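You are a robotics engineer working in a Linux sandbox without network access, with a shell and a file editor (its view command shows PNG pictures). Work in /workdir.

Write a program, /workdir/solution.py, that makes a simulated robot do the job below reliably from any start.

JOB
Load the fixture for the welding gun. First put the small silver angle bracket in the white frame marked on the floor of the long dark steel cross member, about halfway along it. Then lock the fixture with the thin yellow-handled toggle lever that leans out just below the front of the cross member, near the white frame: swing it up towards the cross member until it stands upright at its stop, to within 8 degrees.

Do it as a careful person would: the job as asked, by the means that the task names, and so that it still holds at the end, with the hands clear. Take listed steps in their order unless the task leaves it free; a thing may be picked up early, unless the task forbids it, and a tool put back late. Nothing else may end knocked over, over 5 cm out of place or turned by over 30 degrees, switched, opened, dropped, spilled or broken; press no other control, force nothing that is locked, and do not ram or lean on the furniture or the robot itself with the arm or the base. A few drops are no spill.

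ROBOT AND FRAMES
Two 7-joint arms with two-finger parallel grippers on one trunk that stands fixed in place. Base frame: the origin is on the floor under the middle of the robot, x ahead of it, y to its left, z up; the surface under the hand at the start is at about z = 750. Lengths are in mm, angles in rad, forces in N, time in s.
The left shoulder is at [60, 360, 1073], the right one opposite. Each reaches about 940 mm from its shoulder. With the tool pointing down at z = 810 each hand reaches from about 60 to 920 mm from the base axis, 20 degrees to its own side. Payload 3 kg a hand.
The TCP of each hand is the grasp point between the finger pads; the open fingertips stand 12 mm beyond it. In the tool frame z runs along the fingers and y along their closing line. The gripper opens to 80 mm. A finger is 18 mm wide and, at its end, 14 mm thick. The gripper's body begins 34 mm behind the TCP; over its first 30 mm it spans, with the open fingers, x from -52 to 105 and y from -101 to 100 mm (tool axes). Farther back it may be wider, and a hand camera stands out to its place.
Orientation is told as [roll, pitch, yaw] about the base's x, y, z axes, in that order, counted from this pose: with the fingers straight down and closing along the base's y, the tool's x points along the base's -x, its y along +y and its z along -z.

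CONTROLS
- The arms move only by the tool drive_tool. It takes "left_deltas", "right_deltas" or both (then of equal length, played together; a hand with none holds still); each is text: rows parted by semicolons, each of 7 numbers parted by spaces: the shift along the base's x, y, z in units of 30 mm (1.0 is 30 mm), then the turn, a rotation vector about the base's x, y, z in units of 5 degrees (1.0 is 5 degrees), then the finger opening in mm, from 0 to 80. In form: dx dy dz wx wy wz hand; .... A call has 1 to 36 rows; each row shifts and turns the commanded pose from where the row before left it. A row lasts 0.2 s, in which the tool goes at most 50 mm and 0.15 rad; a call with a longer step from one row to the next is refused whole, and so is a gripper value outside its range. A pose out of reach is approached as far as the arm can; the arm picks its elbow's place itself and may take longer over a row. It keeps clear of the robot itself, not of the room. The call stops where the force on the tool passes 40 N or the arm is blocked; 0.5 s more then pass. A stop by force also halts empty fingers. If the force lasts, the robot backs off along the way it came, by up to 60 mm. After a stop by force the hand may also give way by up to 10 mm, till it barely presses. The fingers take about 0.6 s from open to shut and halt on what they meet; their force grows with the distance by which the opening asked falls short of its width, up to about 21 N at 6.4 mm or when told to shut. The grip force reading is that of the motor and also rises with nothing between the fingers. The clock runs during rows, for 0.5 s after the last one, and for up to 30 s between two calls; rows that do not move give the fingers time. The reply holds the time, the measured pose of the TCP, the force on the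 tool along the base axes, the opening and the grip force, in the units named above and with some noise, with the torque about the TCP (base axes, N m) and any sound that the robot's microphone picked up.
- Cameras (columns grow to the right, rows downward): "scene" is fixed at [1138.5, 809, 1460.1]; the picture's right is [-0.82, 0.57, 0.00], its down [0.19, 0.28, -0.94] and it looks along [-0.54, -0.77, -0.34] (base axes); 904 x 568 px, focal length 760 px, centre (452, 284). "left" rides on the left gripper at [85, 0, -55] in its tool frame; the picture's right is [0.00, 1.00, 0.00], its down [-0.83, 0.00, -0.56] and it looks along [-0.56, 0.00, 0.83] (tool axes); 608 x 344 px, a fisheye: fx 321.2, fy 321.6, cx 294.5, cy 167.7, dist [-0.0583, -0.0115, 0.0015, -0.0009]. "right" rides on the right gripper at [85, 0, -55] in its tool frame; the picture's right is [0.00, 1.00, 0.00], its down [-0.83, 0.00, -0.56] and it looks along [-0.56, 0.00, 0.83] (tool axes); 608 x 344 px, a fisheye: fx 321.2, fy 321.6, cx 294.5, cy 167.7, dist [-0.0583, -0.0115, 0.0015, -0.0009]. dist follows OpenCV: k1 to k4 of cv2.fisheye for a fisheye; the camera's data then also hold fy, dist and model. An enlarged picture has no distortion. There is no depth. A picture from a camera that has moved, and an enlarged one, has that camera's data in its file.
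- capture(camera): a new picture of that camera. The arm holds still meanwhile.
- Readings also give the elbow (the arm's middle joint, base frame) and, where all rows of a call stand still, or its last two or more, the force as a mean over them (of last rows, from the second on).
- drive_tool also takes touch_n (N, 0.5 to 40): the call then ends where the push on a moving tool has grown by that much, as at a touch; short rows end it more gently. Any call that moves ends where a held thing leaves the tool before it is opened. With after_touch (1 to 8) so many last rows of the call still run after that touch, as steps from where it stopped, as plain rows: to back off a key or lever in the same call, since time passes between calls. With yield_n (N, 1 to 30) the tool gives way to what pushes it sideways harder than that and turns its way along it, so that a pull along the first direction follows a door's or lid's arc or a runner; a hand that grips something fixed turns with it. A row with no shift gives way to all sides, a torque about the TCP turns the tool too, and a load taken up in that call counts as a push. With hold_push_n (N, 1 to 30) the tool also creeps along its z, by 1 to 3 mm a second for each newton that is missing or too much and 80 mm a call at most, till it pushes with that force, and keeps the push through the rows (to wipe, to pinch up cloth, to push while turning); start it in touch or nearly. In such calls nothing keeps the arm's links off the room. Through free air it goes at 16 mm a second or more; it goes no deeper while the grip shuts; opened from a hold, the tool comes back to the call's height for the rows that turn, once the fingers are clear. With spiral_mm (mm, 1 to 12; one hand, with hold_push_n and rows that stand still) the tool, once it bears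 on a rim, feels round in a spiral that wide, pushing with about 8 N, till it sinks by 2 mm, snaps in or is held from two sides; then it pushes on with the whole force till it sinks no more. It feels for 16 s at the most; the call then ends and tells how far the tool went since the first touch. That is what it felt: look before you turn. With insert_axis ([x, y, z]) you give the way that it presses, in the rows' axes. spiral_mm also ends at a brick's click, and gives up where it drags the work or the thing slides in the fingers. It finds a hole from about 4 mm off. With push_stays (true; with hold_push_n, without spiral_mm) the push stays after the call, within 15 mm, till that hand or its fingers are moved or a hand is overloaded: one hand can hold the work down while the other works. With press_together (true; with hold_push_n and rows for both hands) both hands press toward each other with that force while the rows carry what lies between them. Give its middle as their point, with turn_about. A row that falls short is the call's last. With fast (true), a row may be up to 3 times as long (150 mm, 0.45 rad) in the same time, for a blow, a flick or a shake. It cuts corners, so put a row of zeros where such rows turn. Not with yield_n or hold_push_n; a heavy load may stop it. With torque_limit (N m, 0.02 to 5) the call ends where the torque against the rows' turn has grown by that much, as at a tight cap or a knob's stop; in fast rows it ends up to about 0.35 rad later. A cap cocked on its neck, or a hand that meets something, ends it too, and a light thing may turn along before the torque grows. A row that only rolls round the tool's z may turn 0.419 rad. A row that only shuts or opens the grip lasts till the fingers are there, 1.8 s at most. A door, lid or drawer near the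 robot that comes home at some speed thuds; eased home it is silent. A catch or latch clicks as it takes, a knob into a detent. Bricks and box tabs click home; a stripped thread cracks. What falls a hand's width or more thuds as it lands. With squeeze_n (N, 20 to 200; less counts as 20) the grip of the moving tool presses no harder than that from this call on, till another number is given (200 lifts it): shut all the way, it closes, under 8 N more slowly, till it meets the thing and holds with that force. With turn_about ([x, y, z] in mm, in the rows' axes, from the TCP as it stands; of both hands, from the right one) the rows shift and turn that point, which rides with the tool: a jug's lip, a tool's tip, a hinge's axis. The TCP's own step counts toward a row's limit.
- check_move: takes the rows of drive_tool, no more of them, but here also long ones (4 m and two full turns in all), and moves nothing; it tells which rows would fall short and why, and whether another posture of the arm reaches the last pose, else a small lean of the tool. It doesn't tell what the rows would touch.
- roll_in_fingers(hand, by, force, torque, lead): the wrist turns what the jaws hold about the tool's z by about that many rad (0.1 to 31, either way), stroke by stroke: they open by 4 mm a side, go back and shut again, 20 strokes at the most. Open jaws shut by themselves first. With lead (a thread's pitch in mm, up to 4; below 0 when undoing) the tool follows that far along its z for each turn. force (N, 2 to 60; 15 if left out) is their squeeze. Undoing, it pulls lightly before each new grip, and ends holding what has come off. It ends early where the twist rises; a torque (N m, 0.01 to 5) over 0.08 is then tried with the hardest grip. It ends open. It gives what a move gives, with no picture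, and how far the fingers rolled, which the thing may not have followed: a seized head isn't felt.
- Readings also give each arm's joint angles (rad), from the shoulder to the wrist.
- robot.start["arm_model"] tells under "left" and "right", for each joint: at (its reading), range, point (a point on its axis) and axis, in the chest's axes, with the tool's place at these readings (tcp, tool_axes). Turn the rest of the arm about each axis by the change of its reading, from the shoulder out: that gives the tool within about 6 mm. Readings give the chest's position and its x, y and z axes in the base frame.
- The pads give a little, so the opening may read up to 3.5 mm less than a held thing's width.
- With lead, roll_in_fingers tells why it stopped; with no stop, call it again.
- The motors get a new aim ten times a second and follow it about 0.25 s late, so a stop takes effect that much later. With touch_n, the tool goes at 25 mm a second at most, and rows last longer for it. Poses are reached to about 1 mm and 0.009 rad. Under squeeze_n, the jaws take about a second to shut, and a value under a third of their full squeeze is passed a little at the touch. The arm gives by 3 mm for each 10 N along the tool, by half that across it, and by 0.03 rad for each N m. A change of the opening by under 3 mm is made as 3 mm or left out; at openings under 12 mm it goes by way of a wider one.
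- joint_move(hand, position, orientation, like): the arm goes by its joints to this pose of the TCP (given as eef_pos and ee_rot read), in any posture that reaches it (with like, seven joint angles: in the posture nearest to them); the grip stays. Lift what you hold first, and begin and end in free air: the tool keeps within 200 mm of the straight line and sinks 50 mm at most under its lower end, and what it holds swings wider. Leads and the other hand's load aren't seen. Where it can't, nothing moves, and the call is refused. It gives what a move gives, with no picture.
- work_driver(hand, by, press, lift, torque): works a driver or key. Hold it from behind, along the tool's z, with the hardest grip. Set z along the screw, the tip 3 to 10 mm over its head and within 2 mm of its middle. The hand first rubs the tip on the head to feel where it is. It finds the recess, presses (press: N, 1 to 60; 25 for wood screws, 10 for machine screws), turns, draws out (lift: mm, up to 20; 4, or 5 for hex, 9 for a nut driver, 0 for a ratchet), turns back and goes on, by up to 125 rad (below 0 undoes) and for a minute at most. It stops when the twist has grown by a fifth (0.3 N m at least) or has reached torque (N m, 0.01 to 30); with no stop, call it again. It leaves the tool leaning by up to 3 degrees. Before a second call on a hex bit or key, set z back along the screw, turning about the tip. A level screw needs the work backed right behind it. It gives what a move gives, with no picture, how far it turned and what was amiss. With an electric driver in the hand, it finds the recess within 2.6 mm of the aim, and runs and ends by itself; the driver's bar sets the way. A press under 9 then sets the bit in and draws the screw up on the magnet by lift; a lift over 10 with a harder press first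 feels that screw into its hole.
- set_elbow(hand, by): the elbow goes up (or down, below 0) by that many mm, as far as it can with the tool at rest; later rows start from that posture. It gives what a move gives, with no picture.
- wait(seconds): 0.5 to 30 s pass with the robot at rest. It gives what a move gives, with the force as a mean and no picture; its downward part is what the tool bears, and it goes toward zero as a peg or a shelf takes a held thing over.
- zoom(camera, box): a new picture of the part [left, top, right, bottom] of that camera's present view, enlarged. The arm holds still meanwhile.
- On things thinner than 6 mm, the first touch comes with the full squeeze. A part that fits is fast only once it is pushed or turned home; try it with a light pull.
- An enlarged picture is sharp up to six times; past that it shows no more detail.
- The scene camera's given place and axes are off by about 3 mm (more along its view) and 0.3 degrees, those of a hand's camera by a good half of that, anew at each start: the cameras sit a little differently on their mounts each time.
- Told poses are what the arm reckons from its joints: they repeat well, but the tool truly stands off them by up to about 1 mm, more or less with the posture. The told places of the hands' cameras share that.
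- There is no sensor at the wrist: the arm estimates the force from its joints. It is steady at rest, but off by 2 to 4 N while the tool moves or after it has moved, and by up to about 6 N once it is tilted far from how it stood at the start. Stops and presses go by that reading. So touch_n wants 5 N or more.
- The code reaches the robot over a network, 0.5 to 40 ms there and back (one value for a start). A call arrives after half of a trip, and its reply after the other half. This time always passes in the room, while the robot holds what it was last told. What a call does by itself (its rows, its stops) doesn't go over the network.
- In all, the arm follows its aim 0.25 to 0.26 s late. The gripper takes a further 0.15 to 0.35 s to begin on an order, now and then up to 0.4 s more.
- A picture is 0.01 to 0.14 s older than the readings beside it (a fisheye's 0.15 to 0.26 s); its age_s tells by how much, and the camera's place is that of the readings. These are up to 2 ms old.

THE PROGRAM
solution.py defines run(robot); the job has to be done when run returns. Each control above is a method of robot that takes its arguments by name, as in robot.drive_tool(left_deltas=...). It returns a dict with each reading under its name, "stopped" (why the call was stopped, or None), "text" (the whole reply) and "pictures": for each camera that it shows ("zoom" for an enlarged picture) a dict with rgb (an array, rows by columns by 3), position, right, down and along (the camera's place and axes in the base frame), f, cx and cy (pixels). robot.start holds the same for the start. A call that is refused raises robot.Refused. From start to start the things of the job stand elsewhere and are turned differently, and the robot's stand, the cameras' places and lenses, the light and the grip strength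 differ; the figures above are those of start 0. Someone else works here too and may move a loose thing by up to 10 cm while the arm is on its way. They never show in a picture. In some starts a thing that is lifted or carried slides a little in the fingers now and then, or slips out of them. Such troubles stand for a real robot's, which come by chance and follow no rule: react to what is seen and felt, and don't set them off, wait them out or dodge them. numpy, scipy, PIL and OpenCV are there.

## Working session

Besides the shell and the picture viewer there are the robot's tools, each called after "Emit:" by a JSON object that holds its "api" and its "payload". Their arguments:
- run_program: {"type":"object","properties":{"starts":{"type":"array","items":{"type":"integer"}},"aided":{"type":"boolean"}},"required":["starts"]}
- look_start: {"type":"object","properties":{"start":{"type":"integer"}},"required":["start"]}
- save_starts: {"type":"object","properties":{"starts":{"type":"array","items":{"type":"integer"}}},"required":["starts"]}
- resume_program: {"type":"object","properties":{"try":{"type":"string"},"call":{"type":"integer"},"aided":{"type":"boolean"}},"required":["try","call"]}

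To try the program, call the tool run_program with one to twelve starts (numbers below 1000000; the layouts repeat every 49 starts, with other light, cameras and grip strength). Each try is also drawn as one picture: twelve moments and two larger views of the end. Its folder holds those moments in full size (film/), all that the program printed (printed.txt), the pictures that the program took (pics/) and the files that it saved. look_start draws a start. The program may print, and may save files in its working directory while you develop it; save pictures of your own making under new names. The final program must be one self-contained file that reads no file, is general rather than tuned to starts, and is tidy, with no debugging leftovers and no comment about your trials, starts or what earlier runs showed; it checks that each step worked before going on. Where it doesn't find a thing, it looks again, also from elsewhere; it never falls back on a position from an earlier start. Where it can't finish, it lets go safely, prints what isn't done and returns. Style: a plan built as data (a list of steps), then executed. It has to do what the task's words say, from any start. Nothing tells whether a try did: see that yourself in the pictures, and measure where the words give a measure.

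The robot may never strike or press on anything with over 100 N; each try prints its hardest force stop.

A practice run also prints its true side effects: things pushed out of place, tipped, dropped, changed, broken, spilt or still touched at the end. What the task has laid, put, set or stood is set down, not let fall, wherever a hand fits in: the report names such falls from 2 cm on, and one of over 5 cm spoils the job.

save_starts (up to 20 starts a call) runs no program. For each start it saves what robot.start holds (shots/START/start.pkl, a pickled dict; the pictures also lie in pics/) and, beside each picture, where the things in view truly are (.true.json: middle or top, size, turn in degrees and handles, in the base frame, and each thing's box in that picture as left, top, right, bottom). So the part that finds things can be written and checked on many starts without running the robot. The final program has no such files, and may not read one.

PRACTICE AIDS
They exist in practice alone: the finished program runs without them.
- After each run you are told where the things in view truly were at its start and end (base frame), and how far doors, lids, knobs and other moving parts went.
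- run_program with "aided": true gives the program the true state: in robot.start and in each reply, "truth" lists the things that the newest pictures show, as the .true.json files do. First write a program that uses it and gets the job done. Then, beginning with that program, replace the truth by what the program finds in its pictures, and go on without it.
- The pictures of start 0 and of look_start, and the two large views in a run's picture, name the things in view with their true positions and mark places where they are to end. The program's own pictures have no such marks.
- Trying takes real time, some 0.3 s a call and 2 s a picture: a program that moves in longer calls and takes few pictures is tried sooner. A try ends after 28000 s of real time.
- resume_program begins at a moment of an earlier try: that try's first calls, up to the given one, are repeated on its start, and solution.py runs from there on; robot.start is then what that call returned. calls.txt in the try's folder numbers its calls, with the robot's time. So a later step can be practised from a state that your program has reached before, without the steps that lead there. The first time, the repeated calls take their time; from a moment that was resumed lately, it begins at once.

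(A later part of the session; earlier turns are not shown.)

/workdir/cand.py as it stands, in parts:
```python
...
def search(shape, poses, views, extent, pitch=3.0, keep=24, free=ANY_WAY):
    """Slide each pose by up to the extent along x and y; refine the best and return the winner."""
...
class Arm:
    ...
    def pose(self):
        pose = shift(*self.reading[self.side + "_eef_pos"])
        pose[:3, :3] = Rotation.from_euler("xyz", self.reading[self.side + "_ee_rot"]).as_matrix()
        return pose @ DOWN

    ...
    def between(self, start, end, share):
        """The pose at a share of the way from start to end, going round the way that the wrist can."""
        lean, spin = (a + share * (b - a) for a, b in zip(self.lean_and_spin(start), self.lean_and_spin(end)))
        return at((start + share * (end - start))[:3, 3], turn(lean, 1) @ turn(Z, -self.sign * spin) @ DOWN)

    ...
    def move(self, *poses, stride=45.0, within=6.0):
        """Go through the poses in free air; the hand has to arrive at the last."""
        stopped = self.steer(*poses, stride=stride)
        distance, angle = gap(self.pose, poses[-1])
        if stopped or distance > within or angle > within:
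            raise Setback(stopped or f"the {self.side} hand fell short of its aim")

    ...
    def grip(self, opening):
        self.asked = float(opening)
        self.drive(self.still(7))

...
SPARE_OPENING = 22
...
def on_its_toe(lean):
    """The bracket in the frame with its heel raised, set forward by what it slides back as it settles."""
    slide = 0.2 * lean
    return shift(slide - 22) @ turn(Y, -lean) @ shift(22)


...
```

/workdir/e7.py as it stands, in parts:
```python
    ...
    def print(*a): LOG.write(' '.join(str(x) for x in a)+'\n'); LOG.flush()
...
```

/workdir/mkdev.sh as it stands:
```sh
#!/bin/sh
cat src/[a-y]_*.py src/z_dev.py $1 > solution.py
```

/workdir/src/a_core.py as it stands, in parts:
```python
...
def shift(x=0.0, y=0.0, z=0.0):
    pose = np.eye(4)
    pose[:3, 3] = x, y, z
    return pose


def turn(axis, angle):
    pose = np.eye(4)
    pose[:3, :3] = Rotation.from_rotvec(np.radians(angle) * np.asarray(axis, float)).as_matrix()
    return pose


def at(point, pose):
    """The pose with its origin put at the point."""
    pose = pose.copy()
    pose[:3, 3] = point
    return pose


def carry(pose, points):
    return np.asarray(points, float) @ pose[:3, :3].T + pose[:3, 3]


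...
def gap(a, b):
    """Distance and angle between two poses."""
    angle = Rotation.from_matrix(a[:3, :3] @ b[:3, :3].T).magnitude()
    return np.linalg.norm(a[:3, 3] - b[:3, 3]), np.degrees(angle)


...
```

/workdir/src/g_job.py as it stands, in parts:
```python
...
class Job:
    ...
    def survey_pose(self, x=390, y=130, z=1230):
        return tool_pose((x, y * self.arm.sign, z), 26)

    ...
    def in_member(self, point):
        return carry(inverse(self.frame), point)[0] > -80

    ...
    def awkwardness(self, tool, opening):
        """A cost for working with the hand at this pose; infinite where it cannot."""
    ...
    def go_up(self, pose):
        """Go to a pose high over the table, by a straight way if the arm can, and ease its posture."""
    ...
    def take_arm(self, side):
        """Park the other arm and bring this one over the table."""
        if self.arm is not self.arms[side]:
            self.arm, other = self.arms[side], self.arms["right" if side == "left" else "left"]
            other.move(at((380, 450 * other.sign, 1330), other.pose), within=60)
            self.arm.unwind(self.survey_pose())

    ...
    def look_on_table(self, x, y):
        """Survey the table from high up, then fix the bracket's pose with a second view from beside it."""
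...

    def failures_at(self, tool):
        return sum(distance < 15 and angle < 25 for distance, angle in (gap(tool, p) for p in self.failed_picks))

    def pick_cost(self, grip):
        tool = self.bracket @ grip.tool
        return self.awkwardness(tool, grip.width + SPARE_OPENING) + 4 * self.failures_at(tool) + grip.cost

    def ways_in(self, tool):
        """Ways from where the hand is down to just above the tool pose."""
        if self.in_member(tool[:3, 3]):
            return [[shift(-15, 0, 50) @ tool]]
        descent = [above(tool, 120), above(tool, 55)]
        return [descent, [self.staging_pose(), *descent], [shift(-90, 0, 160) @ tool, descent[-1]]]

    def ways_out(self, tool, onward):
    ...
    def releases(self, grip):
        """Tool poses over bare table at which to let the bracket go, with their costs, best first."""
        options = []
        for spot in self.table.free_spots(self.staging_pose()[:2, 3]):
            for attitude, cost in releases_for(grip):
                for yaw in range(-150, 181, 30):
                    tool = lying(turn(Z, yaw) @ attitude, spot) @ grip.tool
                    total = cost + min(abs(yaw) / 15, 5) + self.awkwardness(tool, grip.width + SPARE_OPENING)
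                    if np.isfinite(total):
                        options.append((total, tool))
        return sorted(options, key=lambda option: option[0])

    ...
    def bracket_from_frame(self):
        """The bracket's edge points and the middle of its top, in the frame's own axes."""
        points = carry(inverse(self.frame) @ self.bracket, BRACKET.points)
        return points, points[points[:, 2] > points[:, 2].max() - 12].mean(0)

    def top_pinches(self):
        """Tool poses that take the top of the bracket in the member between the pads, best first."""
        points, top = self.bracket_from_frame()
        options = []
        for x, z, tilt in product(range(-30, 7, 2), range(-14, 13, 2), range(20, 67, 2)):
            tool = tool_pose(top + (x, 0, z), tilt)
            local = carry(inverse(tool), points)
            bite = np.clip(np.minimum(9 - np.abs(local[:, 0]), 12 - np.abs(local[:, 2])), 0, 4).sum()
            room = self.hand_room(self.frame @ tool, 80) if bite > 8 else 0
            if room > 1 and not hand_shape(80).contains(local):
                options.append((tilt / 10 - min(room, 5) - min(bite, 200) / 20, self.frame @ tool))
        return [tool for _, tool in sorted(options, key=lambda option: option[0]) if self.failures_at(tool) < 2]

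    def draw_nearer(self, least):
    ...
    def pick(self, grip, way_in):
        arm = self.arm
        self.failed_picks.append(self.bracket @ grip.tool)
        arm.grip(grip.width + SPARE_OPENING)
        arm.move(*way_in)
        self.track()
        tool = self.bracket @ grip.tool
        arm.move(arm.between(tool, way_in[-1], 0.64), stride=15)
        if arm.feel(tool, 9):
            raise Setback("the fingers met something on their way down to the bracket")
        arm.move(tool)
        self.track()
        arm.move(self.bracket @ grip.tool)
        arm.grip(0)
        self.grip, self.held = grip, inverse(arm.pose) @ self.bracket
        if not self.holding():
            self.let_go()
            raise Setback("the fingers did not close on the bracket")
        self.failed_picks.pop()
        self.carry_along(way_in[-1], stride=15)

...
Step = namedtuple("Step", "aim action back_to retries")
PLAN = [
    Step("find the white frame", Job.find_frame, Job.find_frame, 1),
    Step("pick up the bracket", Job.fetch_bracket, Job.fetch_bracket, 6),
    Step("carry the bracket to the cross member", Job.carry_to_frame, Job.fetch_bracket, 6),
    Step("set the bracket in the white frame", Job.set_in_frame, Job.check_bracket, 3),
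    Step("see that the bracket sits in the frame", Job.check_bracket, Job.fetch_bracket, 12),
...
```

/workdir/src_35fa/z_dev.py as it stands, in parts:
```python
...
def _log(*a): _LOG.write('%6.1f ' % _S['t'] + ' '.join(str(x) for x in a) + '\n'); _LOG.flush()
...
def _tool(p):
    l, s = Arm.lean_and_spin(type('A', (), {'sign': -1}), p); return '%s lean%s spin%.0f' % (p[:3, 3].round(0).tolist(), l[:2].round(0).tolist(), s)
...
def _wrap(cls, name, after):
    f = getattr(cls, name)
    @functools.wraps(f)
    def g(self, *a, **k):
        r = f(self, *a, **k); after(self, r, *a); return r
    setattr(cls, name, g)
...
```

```bash
cd /workdir && sed -n 33,48p runs/041_start3166/calls.txt | tr '\n' ';'; echo; grep -n joint_move runs/041_start3386/calls.txt | tail -18 | cut -d: -f2 | tr '\n' ';'; echo; sed -n 268,290p runs/041_start3386/calls.txt | tr '\n' ';'
cat > p11.py <<'EOF'
_wrap(Job, 'drag', lambda j, r, w, t, e: r and _log('   dragged', _tool(t), '->', _tool(e), 'now', _tool(j.arm.pose)))
def _resume(job):
    job.look_on_table(390, 130); job.bracket = job.frame.copy(); job.go_up(job.survey_pose())
PLAN.insert(1, Step('resume', _resume, _resume, 0))
_run1 = run
def run(robot):
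    pics = {s: robot.capture(camera=s)['pictures'][s] for s in ('left', 'right')}
    robot.start = dict(robot.start, pictures=pics, arm_model={s: {'point': [[60, 360 * g, 0]]} for s, g in (('left', 1), ('right', -1))})
    _run1(robot)
EOF
./mkdev.sh p11.py
```

```text
33 66.2 s drive_tool;34 66.2 s zoom;35 67.0 s zoom;36 69.3 s drive_tool;37 71.2 s drive_tool;38 72.5 s drive_tool;39 74.1 s drive_tool;40 76.8 s drive_tool;41 76.8 s check_move;42 78.9 s drive_tool;43 80.0 s joint_move;44 81.4 s drive_tool;45 83.9 s drive_tool;46 83.9 s check_move;47 86.0 s drive_tool;48 88.8 s drive_tool;
98 167.7 s joint_move;121 222.9 s joint_move;127 230.3 s joint_move;152 281.8 s joint_move;174 318.6 s joint_move;180 326.0 s joint_move;203 365.8 s joint_move;209 373.3 s joint_move;231 412.6 s joint_move;237 420.1 s joint_move;276 481.5 s joint_move;290 527.3 s joint_move;304 573.3 s joint_move;318 616.5 s joint_move;332 661.5 s joint_move;346 708.5 s joint_move;360 745.7 s joint_move;374 781.9 s joint_move;
268 470.7 s drive_tool;269 472.7 s drive_tool;270 472.7 s zoom;271 474.4 s drive_tool;272 475.9 s drive_tool;273 478.7 s drive_tool;274 478.7 s check_move;275 480.8 s drive_tool;276 481.5 s joint_move;277 482.9 s drive_tool;278 484.8 s drive_tool;279 484.8 s check_move;280 486.9 s drive_tool;281 489.6 s drive_tool;282 489.6 s zoom;283 491.2 s drive_tool;284 491.2 s zoom;285 520.4 s drive_tool;286 521.7 s drive_tool;287 524.4 s drive_tool;288 524.4 s check_move;289 526.5 s drive_tool;290 527.3 s joint_move;
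```

Emit:
{"api": "resume_program", "payload": {"try": "041_start3166", "call": 44, "aided": true}}

```text
start 3166: the program ran to its end; ended at 269 s after 88 calls; force stops 0; side effects: none; picture: runs/044_start3166/film.png
truly, at the start (base frame, mm): reinforcing bracket middle [320.0, 11.0, 775.0], turned -90.0 degrees; white frame in the cross member top [970.0, 220.0, 1043.0], turned -90.0 degrees; yellow toggle lever middle [779.0, 116.0, 992.0], turned to 60.0 degrees (shut 0.0, open 60.0)
truly, at the end (base frame, mm): yellow toggle lever middle [779.0, 116.0, 992.0], turned to 60.0 degrees (shut 0.0, open 60.0)
truly, parts that move: yellow toggle lever turns from 0 (shut) to 60 (open) degrees: 60 at the start, 60 to 60 on the way, 60 at the end; inner left clamp arm turns from -3 (shut) to 100 (open) degrees: -0.4 at the start, -0.4 to -0.4 on the way, -0.4 at the end; clamp switch turns from 0 (shut) to 60 (open) degrees: 0 at the start, 0 to 0 on the way, 0 at the end; blue reset button slides from 0 (shut) to 4 (open) mm: -0 at the start, -0 to -0 on the way, -0 at the end; upper electrode arm turns from -11 (shut) to 4 (open) degrees: 0 at the start, 0 to 0 on the way, 0 at the end; inner right clamp arm turns from -3 (shut) to 100 (open) degrees: -0.4 at the start, -0.4 to -0.4 on the way, -0.4 at the end; outer left clamp arm turns from -3 (shut) to 100 (open) degrees: -0.4 at the start, -0.4 to -0.4 on the way, -0.4 at the end; outer right clamp arm turns from -3 (shut) to 100 (open) degrees: -0.4 at the start, -0.4 to -0.4 on the way, -0.4 at the end
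Could not find the white frame: the white frame was not found
Could not find the white frame: the white frame was not found
Not done: find the white frame; resume; pick up the bracket; carry the bracket to the cross member; set the bracket in the white frame; see that the bracket sits in the frame; find the lever; swing the lever upright; see that the lever stands upright; take the hands clear
```

Emit:
{"api": "resume_program", "payload": {"try": "041_start3386", "call": 277, "aided": true}}

```text
start 3386: the program ran to its end; ended at 746 s after 106 calls; force stops 1, the hardest at 40 N; side effects: none; picture: runs/045_start3386/film.png
truly, at the start (base frame, mm): reinforcing bracket middle [320.0, 27.0, 775.0], turned -90.0 degrees; white frame in the cross member top [970.0, 220.0, 1043.0], turned -90.0 degrees; yellow toggle lever middle [779.0, 116.0, 992.0], turned to 60.0 degrees (shut 0.0, open 60.0)
truly, at the end (base frame, mm): reinforcing bracket middle [967.0, 220.0, 1065.0], turned -90.0 degrees; white frame in the cross member top [970.0, 220.0, 1043.0], turned -90.0 degrees; yellow toggle lever middle [826.0, 116.0, 993.0], turned to -0.1 degrees (shut 0.0, open 60.0); steel cross member middle [970.0, 200.0, 1070.0], turned -90.0 degrees; worn electrode cap middle [530.0, 65.0, 761.0], turned -90.0 degrees; worn electrode cap middle [550.0, 20.0, 761.0], turned -90.0 degrees
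truly, parts that move: yellow toggle lever turns from 0 (shut) to 60 (open) degrees: 60 at the start, -0.1 to 60 on the way, -0.1 at the end; inner left clamp arm turns from -3 (shut) to 100 (open) degrees: -0.4 at the start, -0.4 to -0.4 on the way, -0.4 at the end; clamp switch turns from 0 (shut) to 60 (open) degrees: 0 at the start, 0 to 0 on the way, 0 at the end; blue reset button slides from 0 (shut) to 4 (open) mm: -0 at the start, -0 to -0 on the way, -0 at the end; upper electrode arm turns from -11 (shut) to 4 (open) degrees: 0 at the start, 0 to 0 on the way, 0 at the end; inner right clamp arm turns from -3 (shut) to 100 (open) degrees: -0.4 at the start, -0.4 to -0.4 on the way, -0.4 at the end; outer left clamp arm turns from -3 (shut) to 100 (open) degrees: -0.4 at the start, -0.4 to -0.4 on the way, -0.4 at the end; weld switch turns from 0 (shut) to 60 (open) degrees: 0 at the start, 0 to 0 on the way, 0 at the end
The bracket is in the white frame and the lever is locked.
```

```bash
cd /workdir && for d in runs/044_* runs/045_*; do echo $d; grep -E "dragged|Error|move failed .(8|9)[0-9][0-9]|== (set_in|check_br|fetch|find_fr)|found .(8|9)[0-9][0-9]|held" $d/log.txt | cut -c1-170; done
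```

```text
runs/044_start3166
 171.4 == find_frame the white frame was not found  last fit [998.0, -411.1, 991.7] t0.0 y-87.5 0.36 | true [960.0, 220.0, 1065.0] t0 y-90.0 [0.7, -0.7, 0.1, 2.4, -0.3, 1
 263.9 == find_frame the white frame was not found  last fit [1001.9, -410.5, 984.8] t0.0 y-87.8 0.37 | true [960.0, 220.0, 1065.0] t0 y-90.0 [0.6, -0.7, 0.1, 2.4, -0.3, 
runs/045_start3386
 495.6 == find_frame ok [ 967.4  218.1 1045.9] y0.1 0.72 [0.6, -0.7, 0.1, 2.4, -0.2, 1.1, -2.4] (20s real)
 571.8 found [964.1, 218.5, 1066.8] t0.1 y-90.3 | true [965.0, 220.0, 1065.0] t0 y-90.0
 609.2    dragged [980.0, 218.0, 1092.0] lean[0.0, -54.0] spin180 -> [946.0, 218.0, 1093.0] lean[0.0, -50.0] spin180 now [931.0, 217.0, 1142.0] lean[-0.0, -50.0] spin180
 614.6 found [965.6, 215.6, 1064.9] t0.7 y-90.2 | true [966.0, 217.0, 1065.0] t0 y-90.0
 657.5    dragged [983.0, 215.0, 1095.0] lean[0.0, -58.0] spin180 -> [947.0, 215.0, 1095.0] lean[0.0, -52.0] spin180 now [933.0, 215.0, 1145.0] lean[0.0, -52.0] spin180
 662.9 found [920.5, 230.4, 1066.2] t0.6 y-89.0 | true [921.0, 232.0, 1065.0] t0 y-89.0
 698.6 == fetch_bracket ok  [0.1, 1.0, 0.2, 0.8, -0.5, 0.5, -2.7] (213s real)
 701.6 held [970.3, 216.3, 1081.2] t31.0 y-90.5 0.69 | true [971.0, 218.0, 1080.0] t31 y-91.0 cost 13.2 th0 22.1 o 49.5
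 703.5 held [960.4, 218.2, 1079.3] t26.6 y-90.1 0.64 | true [961.0, 220.0, 1078.0] t27 y-90.0 cost 13.2 th0 22.0 o 49.5
 711.1 == set_in_frame ok  [0.1, 1.0, 0.2, 0.8, -0.5, 0.6, -2.7] (21s real)
 711.1 == check_bracket ok  [0.1, 1.0, 0.2, 0.8, -0.5, 0.6, -2.7] (2s real)
```

```bash
cd /workdir && grep -B1 -A1 -E "stop:.*limit" runs/045_start3386/log.txt | cut -c1-150; python3 - <<'EOF'
p='src/g_job.py'; s=open(p).read()
def rep(a,b):
    global s
    assert s.count(a)==1, (s.count(a), a)
    s=s.replace(a,b)
rep('''        if self.in_member(tool[:3, 3]):
            return [[shift(-15, 0, 50) @ tool]]
''','''        if self.in_member(tool[:3, 3]):
            # Higher up the arm reaches less far: the hand stands back or, close to the wall, leans more.
            back = np.clip(self.bracket_from_frame()[0][:, 0].min() + 62, 0, 15)
            return [[at(tool[:3, 3] + (-back, 0, 50), turn(Y, (back - 15) / 3) @ tool)]]
''')
rep('''        arm.move(arm.between(tool, way_in[-1], 0.64), stride=15)
''','''        arm.move(arm.between(tool, way_in[-1], 0.64), stride=15)
''')
rep('''        options = []
        for x, z, tilt in product(''','''        misses = sum(np.linalg.norm(pose[:3, 3] - carry(self.frame, top)) < 25 for pose in self.failed_picks)
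        options = []
        for x, z, tilt in product(''')
rep('''options.append((tilt / 10 - min(room, 5) - min(bite, 200) / 20, self.frame @ tool))
        return [tool for _, tool in sorted(options, key=lambda option: option[0]) if self.failures_at(tool) < 2]
''','''options.append((tilt / 10 - min(room, 5 - 2 * misses) - min(bite, 200) / 20, self.frame @ tool))
        return [tool for _, tool in sorted(options, key=lambda option: option[0])] if misses < 5 else []
''')
rep('''    def failures_at(self, tool):
        return sum(distance < 15 and angle < 25 for distance, angle in (gap(tool, p) for p in self.failed_picks))

    def pick_cost(self, grip):
        tool = self.bracket @ grip.tool
        return self.awkwardness(tool, grip.width + SPARE_OPENING) + 4 * self.failures_at(tool) + grip.cost
''','''    def pick_cost(self, grip):
        tool = self.bracket @ grip.tool
        retries = sum(distance < 15 and angle < 25 for distance, angle in (gap(tool, p) for p in self.failed_picks))
        return self.awkwardness(tool, grip.width + SPARE_OPENING) + 4 * retries + grip.cost
''')
rep('''        self.failed_picks.pop()
''','''        self.failed_picks.clear()
''')
open(p,'w').write(s)
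EOF
cat >> p11.py <<'EOF'
def _frame(job):
    job.frame = shift(971, 220, 1042); job.take_arm('left')
PLAN[0] = Step('frame', _frame, _frame, 0)
EOF
./mkdev.sh p11.py
```

```text
 716.2 == find_lever ok  [0.5, 0.2, 0.0, 1.9, -1.3, 0.4, -1.6] (11s real)
 732.4   stop: stopped in row 4 (left hand): the force on the tool passed its limit at 40 N (the readings
 737.8 == swing_lever ok  [0.5, 0.3, -0.1, 1.9, -2.0, 0.3, -0.9] (23s real)
```

Emit:
{"api": "resume_program", "payload": {"try": "041_start3166", "call": 44, "aided": true}}

```text
start 3166: the program ran to its end; ended at 439 s after 153 calls; force stops 0; side effects: none; picture: runs/046_start3166/film.png
truly, at the start (base frame, mm): reinforcing bracket middle [320.0, 11.0, 775.0], turned -90.0 degrees; white frame in the cross member top [970.0, 220.0, 1043.0], turned -90.0 degrees; yellow toggle lever middle [779.0, 116.0, 992.0], turned to 60.0 degrees (shut 0.0, open 60.0)
truly, at the end (base frame, mm): reinforcing bracket middle [969.0, 220.0, 1065.0], turned -90.0 degrees; white frame in the cross member top [970.0, 220.0, 1043.0], turned -90.0 degrees; yellow toggle lever middle [826.0, 116.0, 993.0], turned to -0.1 degrees (shut 0.0, open 60.0); steel cross member middle [970.0, 200.0, 1070.0], turned -90.0 degrees; worn electrode cap middle [530.0, 65.0, 761.0], turned -90.0 degrees; worn electrode cap middle [550.0, 20.0, 761.0], turned -90.0 degrees
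truly, parts that move: yellow toggle lever turns from 0 (shut) to 60 (open) degrees: 60 at the start, -0.1 to 60 on the way, -0.1 at the end; clamp switch turns from 0 (shut) to 60 (open) degrees: 0 at the start, 0 to 0 on the way, 0 at the end; weld switch turns from 0 (shut) to 60 (open) degrees: 0 at the start, 0 to 0 on the way, 0 at the end; blue reset button slides from 0 (shut) to 4 (open) mm: -0 at the start, -0 to -0 on the way, -0 at the end; program dial turns from 0 (shut) to 90 (open) degrees: 0 at the start, 0 to 0 on the way, 0 at the end; zero count button slides from 0 (shut) to 4 (open) mm: -0 at the start, -0 to -0 on the way, -0 at the end; red stop button slides from 0 (shut) to 8 (open) mm: 0 at the start, 0 to 0 on the way, 0 at the end; inner right clamp arm turns from -3 (shut) to 100 (open) degrees: -0.4 at the start, -0.4 to -0.4 on the way, -0.4 at the end
Could not see that the bracket sits in the frame: the bracket stands on the frame's line
The bracket is in the white frame and the lever is locked.
```

Emit:
{"api": "resume_program", "payload": {"try": "041_start3386", "call": 277, "aided": true}}

```text
start 3386: the program ran to its end; ended at 1052 s after 287 calls; force stops 0; side effects: bracket was dropped, not set down; reinforcing bracket was let fall 8 cm into its place; picture: runs/047_start3386/film.png
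truly, at the start (base frame, mm): reinforcing bracket middle [320.0, 27.0, 775.0], turned -90.0 degrees; white frame in the cross member top [970.0, 220.0, 1043.0], turned -90.0 degrees; yellow toggle lever middle [779.0, 116.0, 992.0], turned to 60.0 degrees (shut 0.0, open 60.0)
truly, at the end (base frame, mm): reinforcing bracket middle [969.0, 220.0, 1065.0], turned -90.0 degrees; white frame in the cross member top [970.0, 220.0, 1043.0], turned -90.0 degrees; yellow toggle lever middle [826.0, 116.0, 993.0], turned to -0.1 degrees (shut 0.0, open 60.0); steel cross member middle [970.0, 200.0, 1070.0], turned -90.0 degrees; worn electrode cap middle [530.0, 65.0, 761.0], turned -90.0 degrees; worn electrode cap middle [550.0, 20.0, 761.0], turned -90.0 degrees
truly, parts that move: yellow toggle lever turns from 0 (shut) to 60 (open) degrees: 60 at the start, -0.1 to 60 on the way, -0.1 at the end; clamp switch turns from 0 (shut) to 60 (open) degrees: 0 at the start, 0 to 0 on the way, 0 at the end; weld switch turns from 0 (shut) to 60 (open) degrees: 0 at the start, 0 to 0 on the way, 0 at the end; blue reset button slides from 0 (shut) to 4 (open) mm: -0 at the start, -0 to -0 on the way, -0 at the end; program dial turns from 0 (shut) to 90 (open) degrees: 0 at the start, 0 to 0 on the way, 0 at the end; zero count button slides from 0 (shut) to 4 (open) mm: -0 at the start, -0 to -0 on the way, -0 at the end; red stop button slides from 0 (shut) to 8 (open) mm: 0 at the start, 0 to 0 on the way, 0 at the end; inner right clamp arm turns from -3 (shut) to 100 (open) degrees: -0.4 at the start, -0.4 to -0.4 on the way, -0.4 at the end
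Could not set the bracket in the white frame: the bracket sits badly in the fingers
Could not see that the bracket sits in the frame: the bracket does not sit in the frame
Could not set the bracket in the white frame: the bracket sits badly in the fingers
Could not see that the bracket sits in the frame: the bracket does not sit in the frame
Could not pick up the bracket: the bracket slipped in or out of the fingers
Could not pick up the bracket: the bracket slipped in or out of the fingers
Could not pick up the bracket: the bracket is not where it was
The bracket is in the white frame and the lever is locked.
```

```bash
cd /workdir && for d in runs/046_* runs/047_*; do echo $d; grep -E "dragged|Error|stop:.*limit|move failed .(8|9)[0-9][0-9]|== (set_in|check_br|fetch|find_fr)|found .(8|9)[0-9][0-9]|held" $d/log.txt | cut -c1-150; done
```

```text
runs/046_start3166
 161.3 found [960.0, 220.3, 1066.4] t0.8 y-89.9 | true [960.0, 220.0, 1065.0] t0 y-90.0
 195.9    dragged [976.0, 220.0, 1086.0] lean[0.0, -50.0] spin180 -> [948.0, 220.0, 1086.0] lean[0.0, -50.0] spin180 now [954.0, 220.0, 1136.0] lean[-
 201.3 found [953.0, 220.3, 1065.6] t0.4 y-89.8 | true [953.0, 221.0, 1065.0] t0 y-90.0
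 238.2    dragged [969.0, 220.0, 1085.0] lean[0.0, -46.0] spin180 -> [949.0, 220.0, 1085.0] lean[0.0, -46.0] spin180 now [934.0, 219.0, 1135.0] lean[-
 243.8 found [933.1, 218.6, 1066.4] t0.6 y-90.6 | true [933.0, 219.0, 1065.0] t0 y-91.0
 277.4 == fetch_bracket ok  [0.1, 1.0, 0.2, 0.7, -0.5, 0.5, -2.7] (186s real)
 280.4 held [968.9, 219.5, 1082.5] t11.5 y-90.3 0.71 | true [969.0, 220.0, 1081.0] t11 y-90.0 cost 5.5 th0 43.6 o 49.7
 282.7 held [968.9, 220.5, 1073.0] t10.9 y-90.2 0.67 | true [969.0, 221.0, 1071.0] t11 y-90.0 cost 7.8 th0 43.5 o 49.7
 290.3 == set_in_frame ok  [0.1, 1.0, 0.2, 0.8, -0.6, 0.5, -2.7] (18s real)
 290.3 == check_bracket the bracket stands on the frame's line  last fit [966.6, 220.3, 1064.0] t0.0 y-90.3 0.76 | true [967.0, 221.0, 1065.0] t0 y-90
 310.0 found [966.6, 220.4, 1067.3] t1.2 y-90.4 | true [967.0, 221.0, 1065.0] t0 y-90.0
 350.4    dragged [982.0, 220.0, 1091.0] lean[0.0, -56.0] spin180 -> [948.0, 220.0, 1091.0] lean[0.0, -54.0] spin180 now [953.0, 220.0, 1141.0] lean[-
 355.7 found [951.2, 220.0, 1065.8] t0.8 y-91.0 | true [952.0, 220.0, 1065.0] t0 y-91.0
 393.2 == fetch_bracket ok  [0.1, 1.0, 0.2, 0.8, -0.6, 0.4, -2.7] (128s real)
 396.2 held [968.3, 219.2, 1083.7] t10.9 y-90.0 0.69 | true [969.0, 220.0, 1081.0] t10 y-90.0 cost 7.9 th0 44.8 o 49.7
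 398.5 held [969.2, 219.6, 1072.2] t10.0 y-90.1 0.70 | true [970.0, 220.0, 1070.0] t10 y-90.0 cost 7.8 th0 45.1 o 49.7
 405.9 == set_in_frame ok  [0.1, 1.0, 0.2, 0.8, -0.6, 0.4, -2.7] (19s real)
 405.9 == check_bracket ok  [0.1, 1.0, 0.2, 0.8, -0.6, 0.4, -2.7] (2s real)
runs/047_start3386
 556.6 found [964.7, 218.1, 1064.9] t0.2 y-90.2 | true [965.0, 220.0, 1065.0] t0 y-90.0
 595.5    dragged [981.0, 218.0, 1088.0] lean[0.0, -54.0] spin180 -> [949.0, 218.0, 1089.0] lean[0.0, -50.0] spin180 now [953.0, 218.0, 1137.0] lean[-
 600.7 found [950.5, 216.5, 1065.6] t0.5 y-91.1 | true [951.0, 218.0, 1065.0] t0 y-91.0
 638.5 == fetch_bracket ok  [0.1, 1.0, 0.2, 0.8, -0.5, 0.4, -2.7] (151s real)
 641.6 held [968.8, 218.1, 1085.7] t9.1 y-91.4 0.63 | true [970.0, 220.0, 1080.0] t9 y-92.0 cost inf th0 46.4 o 49.5
 641.6 == set_in_frame the bracket sits badly in the fingers  last fit [968.8, 218.1, 1085.7] t9.1 y-91.4 0.63 | true [970.0, 220.0, 1080.0] t9 y-92.0
 645.1   stop: stopped in row 4 (left hand): the held thing left the tool; the commanded pose is now the 
 673.1 == check_bracket the bracket does not sit in the frame  last fit [983.7, 211.6, 1064.0] t0.0 y-89.9 0.21 | true [947.0, 222.0, 1065.0] t0 y-94.
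 691.6 found [946.3, 220.1, 1066.3] t0.8 y-94.1 | true [947.0, 222.0, 1065.0] t0 y-94.0
 733.4 == fetch_bracket ok  [0.1, 1.0, 0.1, 0.8, -0.5, 0.4, -2.7] (88s real)
 736.4 held [965.9, 218.1, 1086.3] t3.1 y-90.3 0.61 | true [970.0, 220.0, 1080.0] t10 y-91.0 cost inf th0 52.9 o 49.5
 736.4 == set_in_frame the bracket sits badly in the fingers  last fit [965.9, 218.2, 1086.2] t3.1 y-90.4 0.61 | true [970.0, 220.0, 1080.0] t10 y-91.
 740.0   stop: stopped in row 5 (left hand): the held thing left the tool; the commanded pose is now the 
 767.7 == check_bracket the bracket does not sit in the frame  last fit [983.5, 224.5, 1064.0] t0.0 y-89.9 0.23 | true [947.0, 222.0, 1065.0] t90 y-89
 786.2 found [945.6, 220.0, 1066.4] t88.2 y-89.2 | true [947.0, 222.0, 1065.0] t90 y-89.0
 824.9   stop: stopped in row 19 (left hand): the held thing left the tool; the commanded pose is now the
 826.8 == fetch_bracket the bracket slipped in or out of the fingers  last fit [946.1, 219.2, 1063.3] t83.9 y-90.1 0.42 | true [947.0, 222.0, 1065.0] 
 867.7   stop: stopped in row 5 (left hand): the held thing left the tool; the commanded pose is now the 
 869.6 == fetch_bracket the bracket slipped in or out of the fingers  last fit [527.3, 166.2, 773.6] t0.2 y-91.5 0.79 | true [528.0, 168.0, 772.0] t0 
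 900.3 == fetch_bracket the bracket is not where it was  last fit [537.6, 162.0, 775.4] t14.2 y-96.6 0.04 | true [621.0, 177.0, 772.0] t0 y-93.0 [0.0,
 998.2 == fetch_bracket ok  [0.4, -0.6, 0.1, 2.6, -0.5, 0.5, -2.3] (167s real)
1003.0 held [897.0, 218.4, 1158.3] t9.0 y-91.0 0.64 | true [898.0, 220.0, 1157.0] t9 y-91.0 cost 6.0 th0 44.9 o 49.5
1007.4 held [966.4, 217.9, 1085.1] t10.1 y-89.9 0.65 | true [968.0, 220.0, 1083.0] t10 y-90.0 cost 5.0 th0 44.9 o 49.5
1009.5 held [967.9, 218.1, 1075.8] t10.0 y-89.9 0.61 | true [969.0, 220.0, 1074.0] t10 y-90.0 cost 5.0 th0 44.9 o 49.5
1017.0 == set_in_frame ok  [0.1, 1.0, 0.1, 0.8, -0.5, 0.5, -2.7] (25s real)
1017.0 == check_bracket ok  [0.1, 1.0, 0.1, 0.8, -0.5, 0.5, -2.7] (2s real)
```

```bash
cd /workdir && grep -A1 "held thing left" runs/0*/log.txt | grep -E "move failed \[(8[5-9][0-9]|9[0-9][0-9])" | cut -c1-120; echo; awk '$1>620 && $1<830' runs/047_start3386/log.txt | grep -E "track|route|stop" | cut -c1-140; echo; for n in 1967 2034; do awk '{print $1, $2, $4}' runs/034_start$n/calls.txt | tail -1; done
```

```text
runs/042_start3221/log.txt- 277.4   move failed [947.0, 421.0, 1132.0] lean[-1.0, -44.0] spin180 aim [946.0, 421.0, 1133

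 625.6 track [950.1, 216.3, 1063.8] t0.3 y-91.2 0.85 | true [951.0, 218.0, 1065.0] t0 y-91.0
 631.1 track [950.4, 216.4, 1066.0] t0.1 y-91.1 0.73 | true [951.0, 218.0, 1065.0] t0 y-91.0
 645.1   stop: stopped in row 4 (left hand): the held thing left the tool; the commanded pose is now the 
 691.6 route [964.0, 219.0, 1083.0] lean[-3.0, -46.0] spin176 w 50 -> [973.0, 220.0, 1122.0] lean[-0.0, -55.0] spin180 1 1 cost 2.6
 720.2 track [946.3, 220.0, 1065.2] t0.1 y-94.1 0.85 | true [947.0, 222.0, 1065.0] t0 y-94.0
 725.7 track [946.3, 220.0, 1066.2] t0.1 y-94.1 0.74 | true [947.0, 222.0, 1065.0] t0 y-94.0
 740.0   stop: stopped in row 5 (left hand): the held thing left the tool; the commanded pose is now the 
 786.2 route [924.0, 220.0, 1077.0] lean[1.0, -32.0] spin181 w 50 -> [461.0, 164.0, 783.0] lean[0.0, -30.0] spin180 1 5 cost 0.5
 809.2 track [947.1, 220.2, 1064.8] t90.1 y-89.0 0.78 | true [947.0, 222.0, 1065.0] t90 y-89.0
 814.7 track [946.9, 220.0, 1065.8] t89.9 y-89.2 0.72 | true [947.0, 222.0, 1065.0] t90 y-89.0
 824.9   stop: stopped in row 19 (left hand): the held thing left the tool; the commanded pose is now the

281 453.1 drive_tool
553 938.8 drive_tool
```

```bash
cd /workdir && grep -h -A1 "held thing left" runs/0*/log.txt | grep "move failed" | sed -E 's/.*move failed \[([0-9.]+), ([-0-9.]+), ([0-9.]+)\].*/\1 \3/' | awk '{x=int($1/100)*100; z=($2<900?"low":"high"); c[x" "z]++} END{for(k in c) print k, c[k]}' | sort -n | tr '\n' ';'; echo; python3 - <<'EOF'
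import json, glob, os
for run in ('034_start1967', '034_start2034', '041_start3166'):
    calls = [l.split() for l in open(f'/workdir/runs/{run}/calls.txt')]
    for i, c in enumerate(calls):
        f = f'/workdir/runs/{run}/pics/{int(c[0]):03d}_zoom.json'
        if c[3] == 'zoom' and calls[i-1][3] == 'zoom' and os.path.exists(f):
            p = json.load(open(f))['position']
            if 880 < p[0] < 960 and p[2] > 1230:
                print(run, c[0], [(d[0], d[3][0], round(float(d[1]) - float(e[1]), 1)) for e, d in zip(calls[i:i+6], calls[i+1:i+7])])
EOF
```

```text
200 low 3;300 high 2;300 low 19;400 high 18;400 low 35;500 high 10;500 low 13;900 high 1;
```

```bash
cd /workdir && grep -E " (645.1|740.0|824.9) s" runs/047_start3386/calls.txt; python3 - <<'EOF'
import json, glob, os
for run in ('034_start1967', '034_start2034'):
    calls = [l.split() for l in open(f'/workdir/runs/{run}/calls.txt')]
    for i, c in enumerate(calls):
        fs = glob.glob(f'/workdir/runs/{run}/pics/{int(c[0]):03d}_zoom.json')
        if c[3] == 'zoom' and calls[i-1][3] == 'zoom' and calls[i-2][3] == 'drive_tool' and i > 20:
            print(run, c[0], fs and json.load(open(fs[0]))['position'], [(d[0], d[3][0], round(float(d[1]) - float(e[1]), 1)) for e, d in zip(calls[i:i+7], calls[i+1:i+8])])
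EOF
cat > solution.py <<'EOF'
def run(robot):
    s = robot.start
    print(s.get("stopped"), s["left_eef_pos"], s["left_opening"])
    r = robot.wait(seconds=2)
    print(r["left_opening"], r["text"][-200:])
EOF
```

```text
338 645.1 s drive_tool
384 740.0 s drive_tool
425 824.9 s drive_tool
034_start1967 183 [] [('184', 'd', 2.0), ('185', 'd', 2.0), ('186', 'd', 1.3), ('187', 'd', 1.6), ('188', 'd', 2.9), ('189', 'c', 0.0), ('190', 'd', 2.5)]
034_start1967 216 [] [('217', 'd', 1.7), ('218', 'd', 1.9), ('219', 'd', 1.3), ('220', 'd', 1.6), ('221', 'd', 3.0), ('222', 'c', 0.0), ('223', 'd', 2.5)]
034_start1967 249 [] [('250', 'd', 2.2), ('251', 'd', 1.7), ('252', 'z', 0.0), ('253', 'd', 2.1), ('254', 'z', 0.0), ('255', 'd', 1.7), ('256', 'd', 1.1)]
034_start2034 521 [] [('522', 'd', 2.1), ('523', 'd', 1.7), ('524', 'z', 0.0), ('525', 'd', 2.0), ('526', 'z', 0.0), ('527', 'd', 2.1), ('528', 'd', 1.4)]
```

Emit:
{"api": "resume_program", "payload": {"try": "041_start3166", "call": 37}}

```text
start 3166: the program ran to its end; ended at 74 s after 1 calls; force stops 0; side effects: none; picture: runs/048_start3166/film.png
truly, at the start (base frame, mm): reinforcing bracket middle [320.0, 11.0, 775.0], turned -90.0 degrees; white frame in the cross member top [970.0, 220.0, 1043.0], turned -90.0 degrees; yellow toggle lever middle [779.0, 116.0, 992.0], turned to 60.0 degrees (shut 0.0, open 60.0)
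truly, at the end (base frame, mm): reinforcing bracket middle [960.0, 220.0, 1065.0], turned -90.0 degrees; white frame in the cross member top [970.0, 220.0, 1043.0], turned -90.0 degrees; yellow toggle lever middle [779.0, 116.0, 992.0], turned to 60.0 degrees (shut 0.0, open 60.0); steel cross member middle [970.0, 200.0, 1070.0], turned -90.0 degrees; upper electrode arm middle [1237.0, 182.0, 1172.0], turned to 0.0 degrees (shut -11.0, open 4.0); inner left clamp arm middle [1043.0, 507.0, 1121.0], turned to -0.4 degrees (shut -3.0, open 100.0); inner right clamp arm middle [1042.0, -102.0, 1120.0], turned to -0.4 degrees (shut -3.0, open 100.0); outer left clamp arm middle [1034.0, 660.0, 1113.0], turned to -0.4 degrees (shut -3.0, open 100.0)
truly, parts that move: yellow toggle lever turns from 0 (shut) to 60 (open) degrees: 60 at the start, 60 to 60 on the way, 60 at the end; inner left clamp arm turns from -3 (shut) to 100 (open) degrees: -0.4 at the start, -0.4 to -0.4 on the way, -0.4 at the end; clamp switch turns from 0 (shut) to 60 (open) degrees: 0 at the start, 0 to 0 on the way, 0 at the end; blue reset button slides from 0 (shut) to 4 (open) mm: -0 at the start, -0 to -0 on the way, -0 at the end; upper electrode arm turns from -11 (shut) to 4 (open) degrees: 0 at the start, 0 to 0 on the way, 0 at the end; inner right clamp arm turns from -3 (shut) to 100 (open) degrees: -0.4 at the start, -0.4 to -0.4 on the way, -0.4 at the end; outer left clamp arm turns from -3 (shut) to 100 (open) degrees: -0.4 at the start, -0.4 to -0.4 on the way, -0.4 at the end
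None [972.2, 219.9, 1123.7] 0.0
0.0 nt angles: [0.108, -0.641, -0.227, 1.979, -0.138, 1.789, -0.105]
right_elbow: [-62.1, -391.9, 1374.0]
chest position: [0.0, 0.0, 1073.0]
chest axes: [[1.0, 0.0, 0.0], [0.0, 1.0, 0.0], [0.0, 0.0, 1.0]]
```

Emit:
{"api": "resume_program", "payload": {"try": "034_start1967", "call": 185}}

```text
start 1967: the program ran to its end; ended at 285 s after 1 calls; force stops 0; side effects: none; picture: runs/049_start1967/film.png
truly, at the start (base frame, mm): reinforcing bracket middle [251.0, 300.0, 775.0], turned -90.0 degrees; white frame in the cross member top [970.0, 420.0, 1043.0], turned -90.0 degrees; yellow toggle lever middle [779.0, 316.0, 992.0], turned to 60.0 degrees (shut 0.0, open 60.0)
truly, at the end (base frame, mm): reinforcing bracket middle [962.0, 421.0, 1065.0], turned -90.0 degrees; white frame in the cross member top [970.0, 420.0, 1043.0], turned -90.0 degrees; yellow toggle lever middle [779.0, 316.0, 992.0], turned to 60.0 degrees (shut 0.0, open 60.0); steel cross member middle [970.0, 400.0, 1070.0], turned -90.0 degrees; white jaw button middle [1107.0, 478.0, 1295.0], slid to -0.0 (shut 0.0, open 4.0); green weld button middle [1096.0, 501.0, 1295.0], slid to -0.0 (shut 0.0, open 4.0); upper electrode arm middle [1237.0, 381.0, 1172.0], turned to 0.0 degrees (shut -11.0, open 4.0); inner left clamp arm middle [1043.0, 706.0, 1121.0], turned to -0.4 degrees (shut -3.0, open 100.0); inner right clamp arm middle [1042.0, 97.0, 1120.0], turned to -0.4 degrees (shut -3.0, open 100.0); outer left clamp arm middle [1034.0, 860.0, 1113.0], turned to -0.4 degrees (shut -3.0, open 100.0)
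truly, parts that move: yellow toggle lever turns from 0 (shut) to 60 (open) degrees: 60 at the start, 60 to 60 on the way, 60 at the end; inner right clamp arm turns from -3 (shut) to 100 (open) degrees: -0.4 at the start, -0.4 to -0.4 on the way, -0.4 at the end; white jaw button slides from 0 (shut) to 4 (open) mm: -0 at the start, -0 to -0 on the way, -0 at the end; green weld button slides from 0 (shut) to 4 (open) mm: -0 at the start, -0 to -0 on the way, -0 at the end; clamp switch turns from 0 (shut) to 60 (open) degrees: 0 at the start, 0 to 0 on the way, 0 at the end; blue reset button slides from 0 (shut) to 4 (open) mm: -0 at the start, -0 to -0 on the way, -0 at the end; weld switch turns from 0 (shut) to 60 (open) degrees: 0 at the start, 0 to 0 on the way, 0 at the end; zero count button slides from 0 (shut) to 4 (open) mm: -0 at the start, -0 to -0 on the way, -0 at the end
None [974.6, 419.7, 1124.6] 0.0
0.0 nt angles: [0.464, -0.716, -0.417, 1.972, -0.279, 1.831, 0.066]
right_elbow: [-59.9, -457.0, 1361.1]
chest position: [0.1, -0.0, 1073.0]
chest axes: [[1.0, 0.0, 0.0], [0.0, 1.0, 0.0], [0.0, 0.0, 1.0]]
```

Emit:
{"api": "resume_program", "payload": {"try": "047_start3386", "call": 338}}

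```text
start 3386: the program ran to its end; ended at 648 s after 1 calls; force stops 0; side effects: bracket is still touched; picture: runs/050_start3386/film.png
truly, at the start (base frame, mm): reinforcing bracket middle [320.0, 27.0, 775.0], turned -90.0 degrees; white frame in the cross member top [970.0, 220.0, 1043.0], turned -90.0 degrees; yellow toggle lever middle [779.0, 116.0, 992.0], turned to 60.0 degrees (shut 0.0, open 60.0)
truly, at the end (base frame, mm): reinforcing bracket middle [899.0, 220.0, 1158.0], turned -91.0 degrees; white frame in the cross member top [970.0, 220.0, 1043.0], turned -90.0 degrees; yellow toggle lever middle [779.0, 116.0, 992.0], turned to 60.0 degrees (shut 0.0, open 60.0); steel cross member middle [970.0, 200.0, 1070.0], turned -90.0 degrees; inner left clamp arm middle [1043.0, 507.0, 1121.0], turned to -0.4 degrees (shut -3.0, open 100.0); upper electrode arm middle [1237.0, 182.0, 1172.0], turned to 0.0 degrees (shut -11.0, open 4.0); inner right clamp arm middle [1042.0, -102.0, 1120.0], turned to -0.4 degrees (shut -3.0, open 100.0)
truly, parts that move: yellow toggle lever turns from 0 (shut) to 60 (open) degrees: 60 at the start, 60 to 60 on the way, 60 at the end; clamp switch turns from 0 (shut) to 60 (open) degrees: 0 at the start, 0 to 0 on the way, 0 at the end; weld switch turns from 0 (shut) to 60 (open) degrees: 0 at the start, 0 to 0 on the way, 0 at the end; blue reset button slides from 0 (shut) to 4 (open) mm: -0 at the start, -0 to -0 on the way, -0 at the end; program dial turns from 0 (shut) to 90 (open) degrees: 0 at the start, 0 to 0 on the way, 0 at the end; zero count button slides from 0 (shut) to 4 (open) mm: -0 at the start, -0 to -0 on the way, -0 at the end; red stop button slides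 from 0 (shut) to 8 (open) mm: 0 at the start, 0 to 0 on the way, 0 at the end; inner right clamp arm turns from -3 (shut) to 100 (open) degrees: -0.4 at the start, -0.4 to -0.4 on the way, -0.4 at the end
None [912.9, 220.1, 1177.0] 49.5
49.5 t angles: [0.129, -0.644, -0.239, 1.979, -0.147, 1.789, -0.096]
right_elbow: [-61.9, -395.1, 1374.2]
chest position: [-0.2, 0.1, 1073.0]
chest axes: [[1.0, 0.0, 0.0], [0.0, 1.0, 0.0], [0.0, 0.0, 1.0]]
```

```bash
cd /workdir && cat src/[a-y]_*.py > solution.py && python3 - <<'EOF'
import glob, re, numpy as np
rows = []
for f in sorted(glob.glob('runs/0[2-4]*/log.txt')):
    if 'slide = 0.2 * lean' not in open(f.replace('log.txt', 'solution.py')).read(): continue
    frame = lean = None; placed = False
    for l in open(f):
        m = re.search(r'== carry_to_frame ok \[ *([-\d.]+) +([-\d.]+)', l)
        if m: frame = float(m[1])
        m = re.search(r' held \[.*?\] t([\d.]+)', l)
        if m: lean = float(m[1])
        if '== set_in_frame ok' in l: placed = True; continue
        m = re.search(r'search bracket 3 1 \[([-\d.]+)', l)
        if m and placed and frame: rows.append((round(lean), round(float(m[1]) - frame, 1)))
        if '==' in l: placed = False
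rows = np.array(rows)
for lo, hi in ((0, 5), (5, 8), (8, 10), (10, 12), (12, 16), (16, 22), (22, 40)):
    v = rows[(rows[:, 0] >= lo) & (rows[:, 0] < hi), 1]
    if len(v): print(lo, hi, len(v), 'mean %.1f' % v.mean(), np.sort(v).tolist())
EOF
```

```text
0 5 1 mean -0.4 [-0.4]
5 8 8 mean -0.8 [-1.5, -1.0, -0.9, -0.9, -0.6, -0.5, -0.5, -0.2]
8 10 1 mean -0.4 [-0.4]
10 12 8 mean -1.6 [-4.4, -2.7, -1.5, -1.2, -1.1, -1.0, -0.9, -0.2]
12 16 2 mean -0.3 [-1.5, 0.9]
16 22 3 mean -0.8 [-1.2, -0.8, -0.3]
22 40 5 mean -1.3 [-2.2, -1.2, -1.2, -1.1, -1.0]
```

```bash
cd /workdir && ls && ls src && wc -l src/* && cat mkdev.sh
```

```text
cand.py
dv.py
e1.py
e2.py
e3.py
e4.py
e5.py
e6.py
e7.py
final_35fa.py
kin.py
last.sh
lib.py
m1.py
m2.py
m3.py
m4.py
mk.sh
mkdev.sh
p1.py
p10.py
p11.py
p2.py
p3.py
p4.py
p5.py
p6.py
p7.py
p8.py
p9.py
pics
runs
sheet.py
shots
solution.py
src
src_35fa
start0
t1.py
t10.py
t11.py
t12.py
t13.py
t14.py
t15.py
t16.py
t17.py
t18.py
t19.py
t2.py
t20.py
t21.py
t22.py
t23.py
t24.py
t25.py
t26.py
t27.py
t3.py
t4.py
t5.py
t6.py
t7.py
t8.py
t9.py
tab.py
v
x1.py
a_core.py
b_models.py
c_vision.py
d_table.py
e_arm.py
f_grips.py
g_job.py
z_dev.py
  107 src/a_core.py
   53 src/b_models.py
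  149 src/c_vision.py
  132 src/d_table.py
  133 src/e_arm.py
   48 src/f_grips.py
  589 src/g_job.py
   67 src/z_dev.py
 1278 total
#!/bin/sh
cat src/[a-y]_*.py src/z_dev.py $1 > solution.py
```

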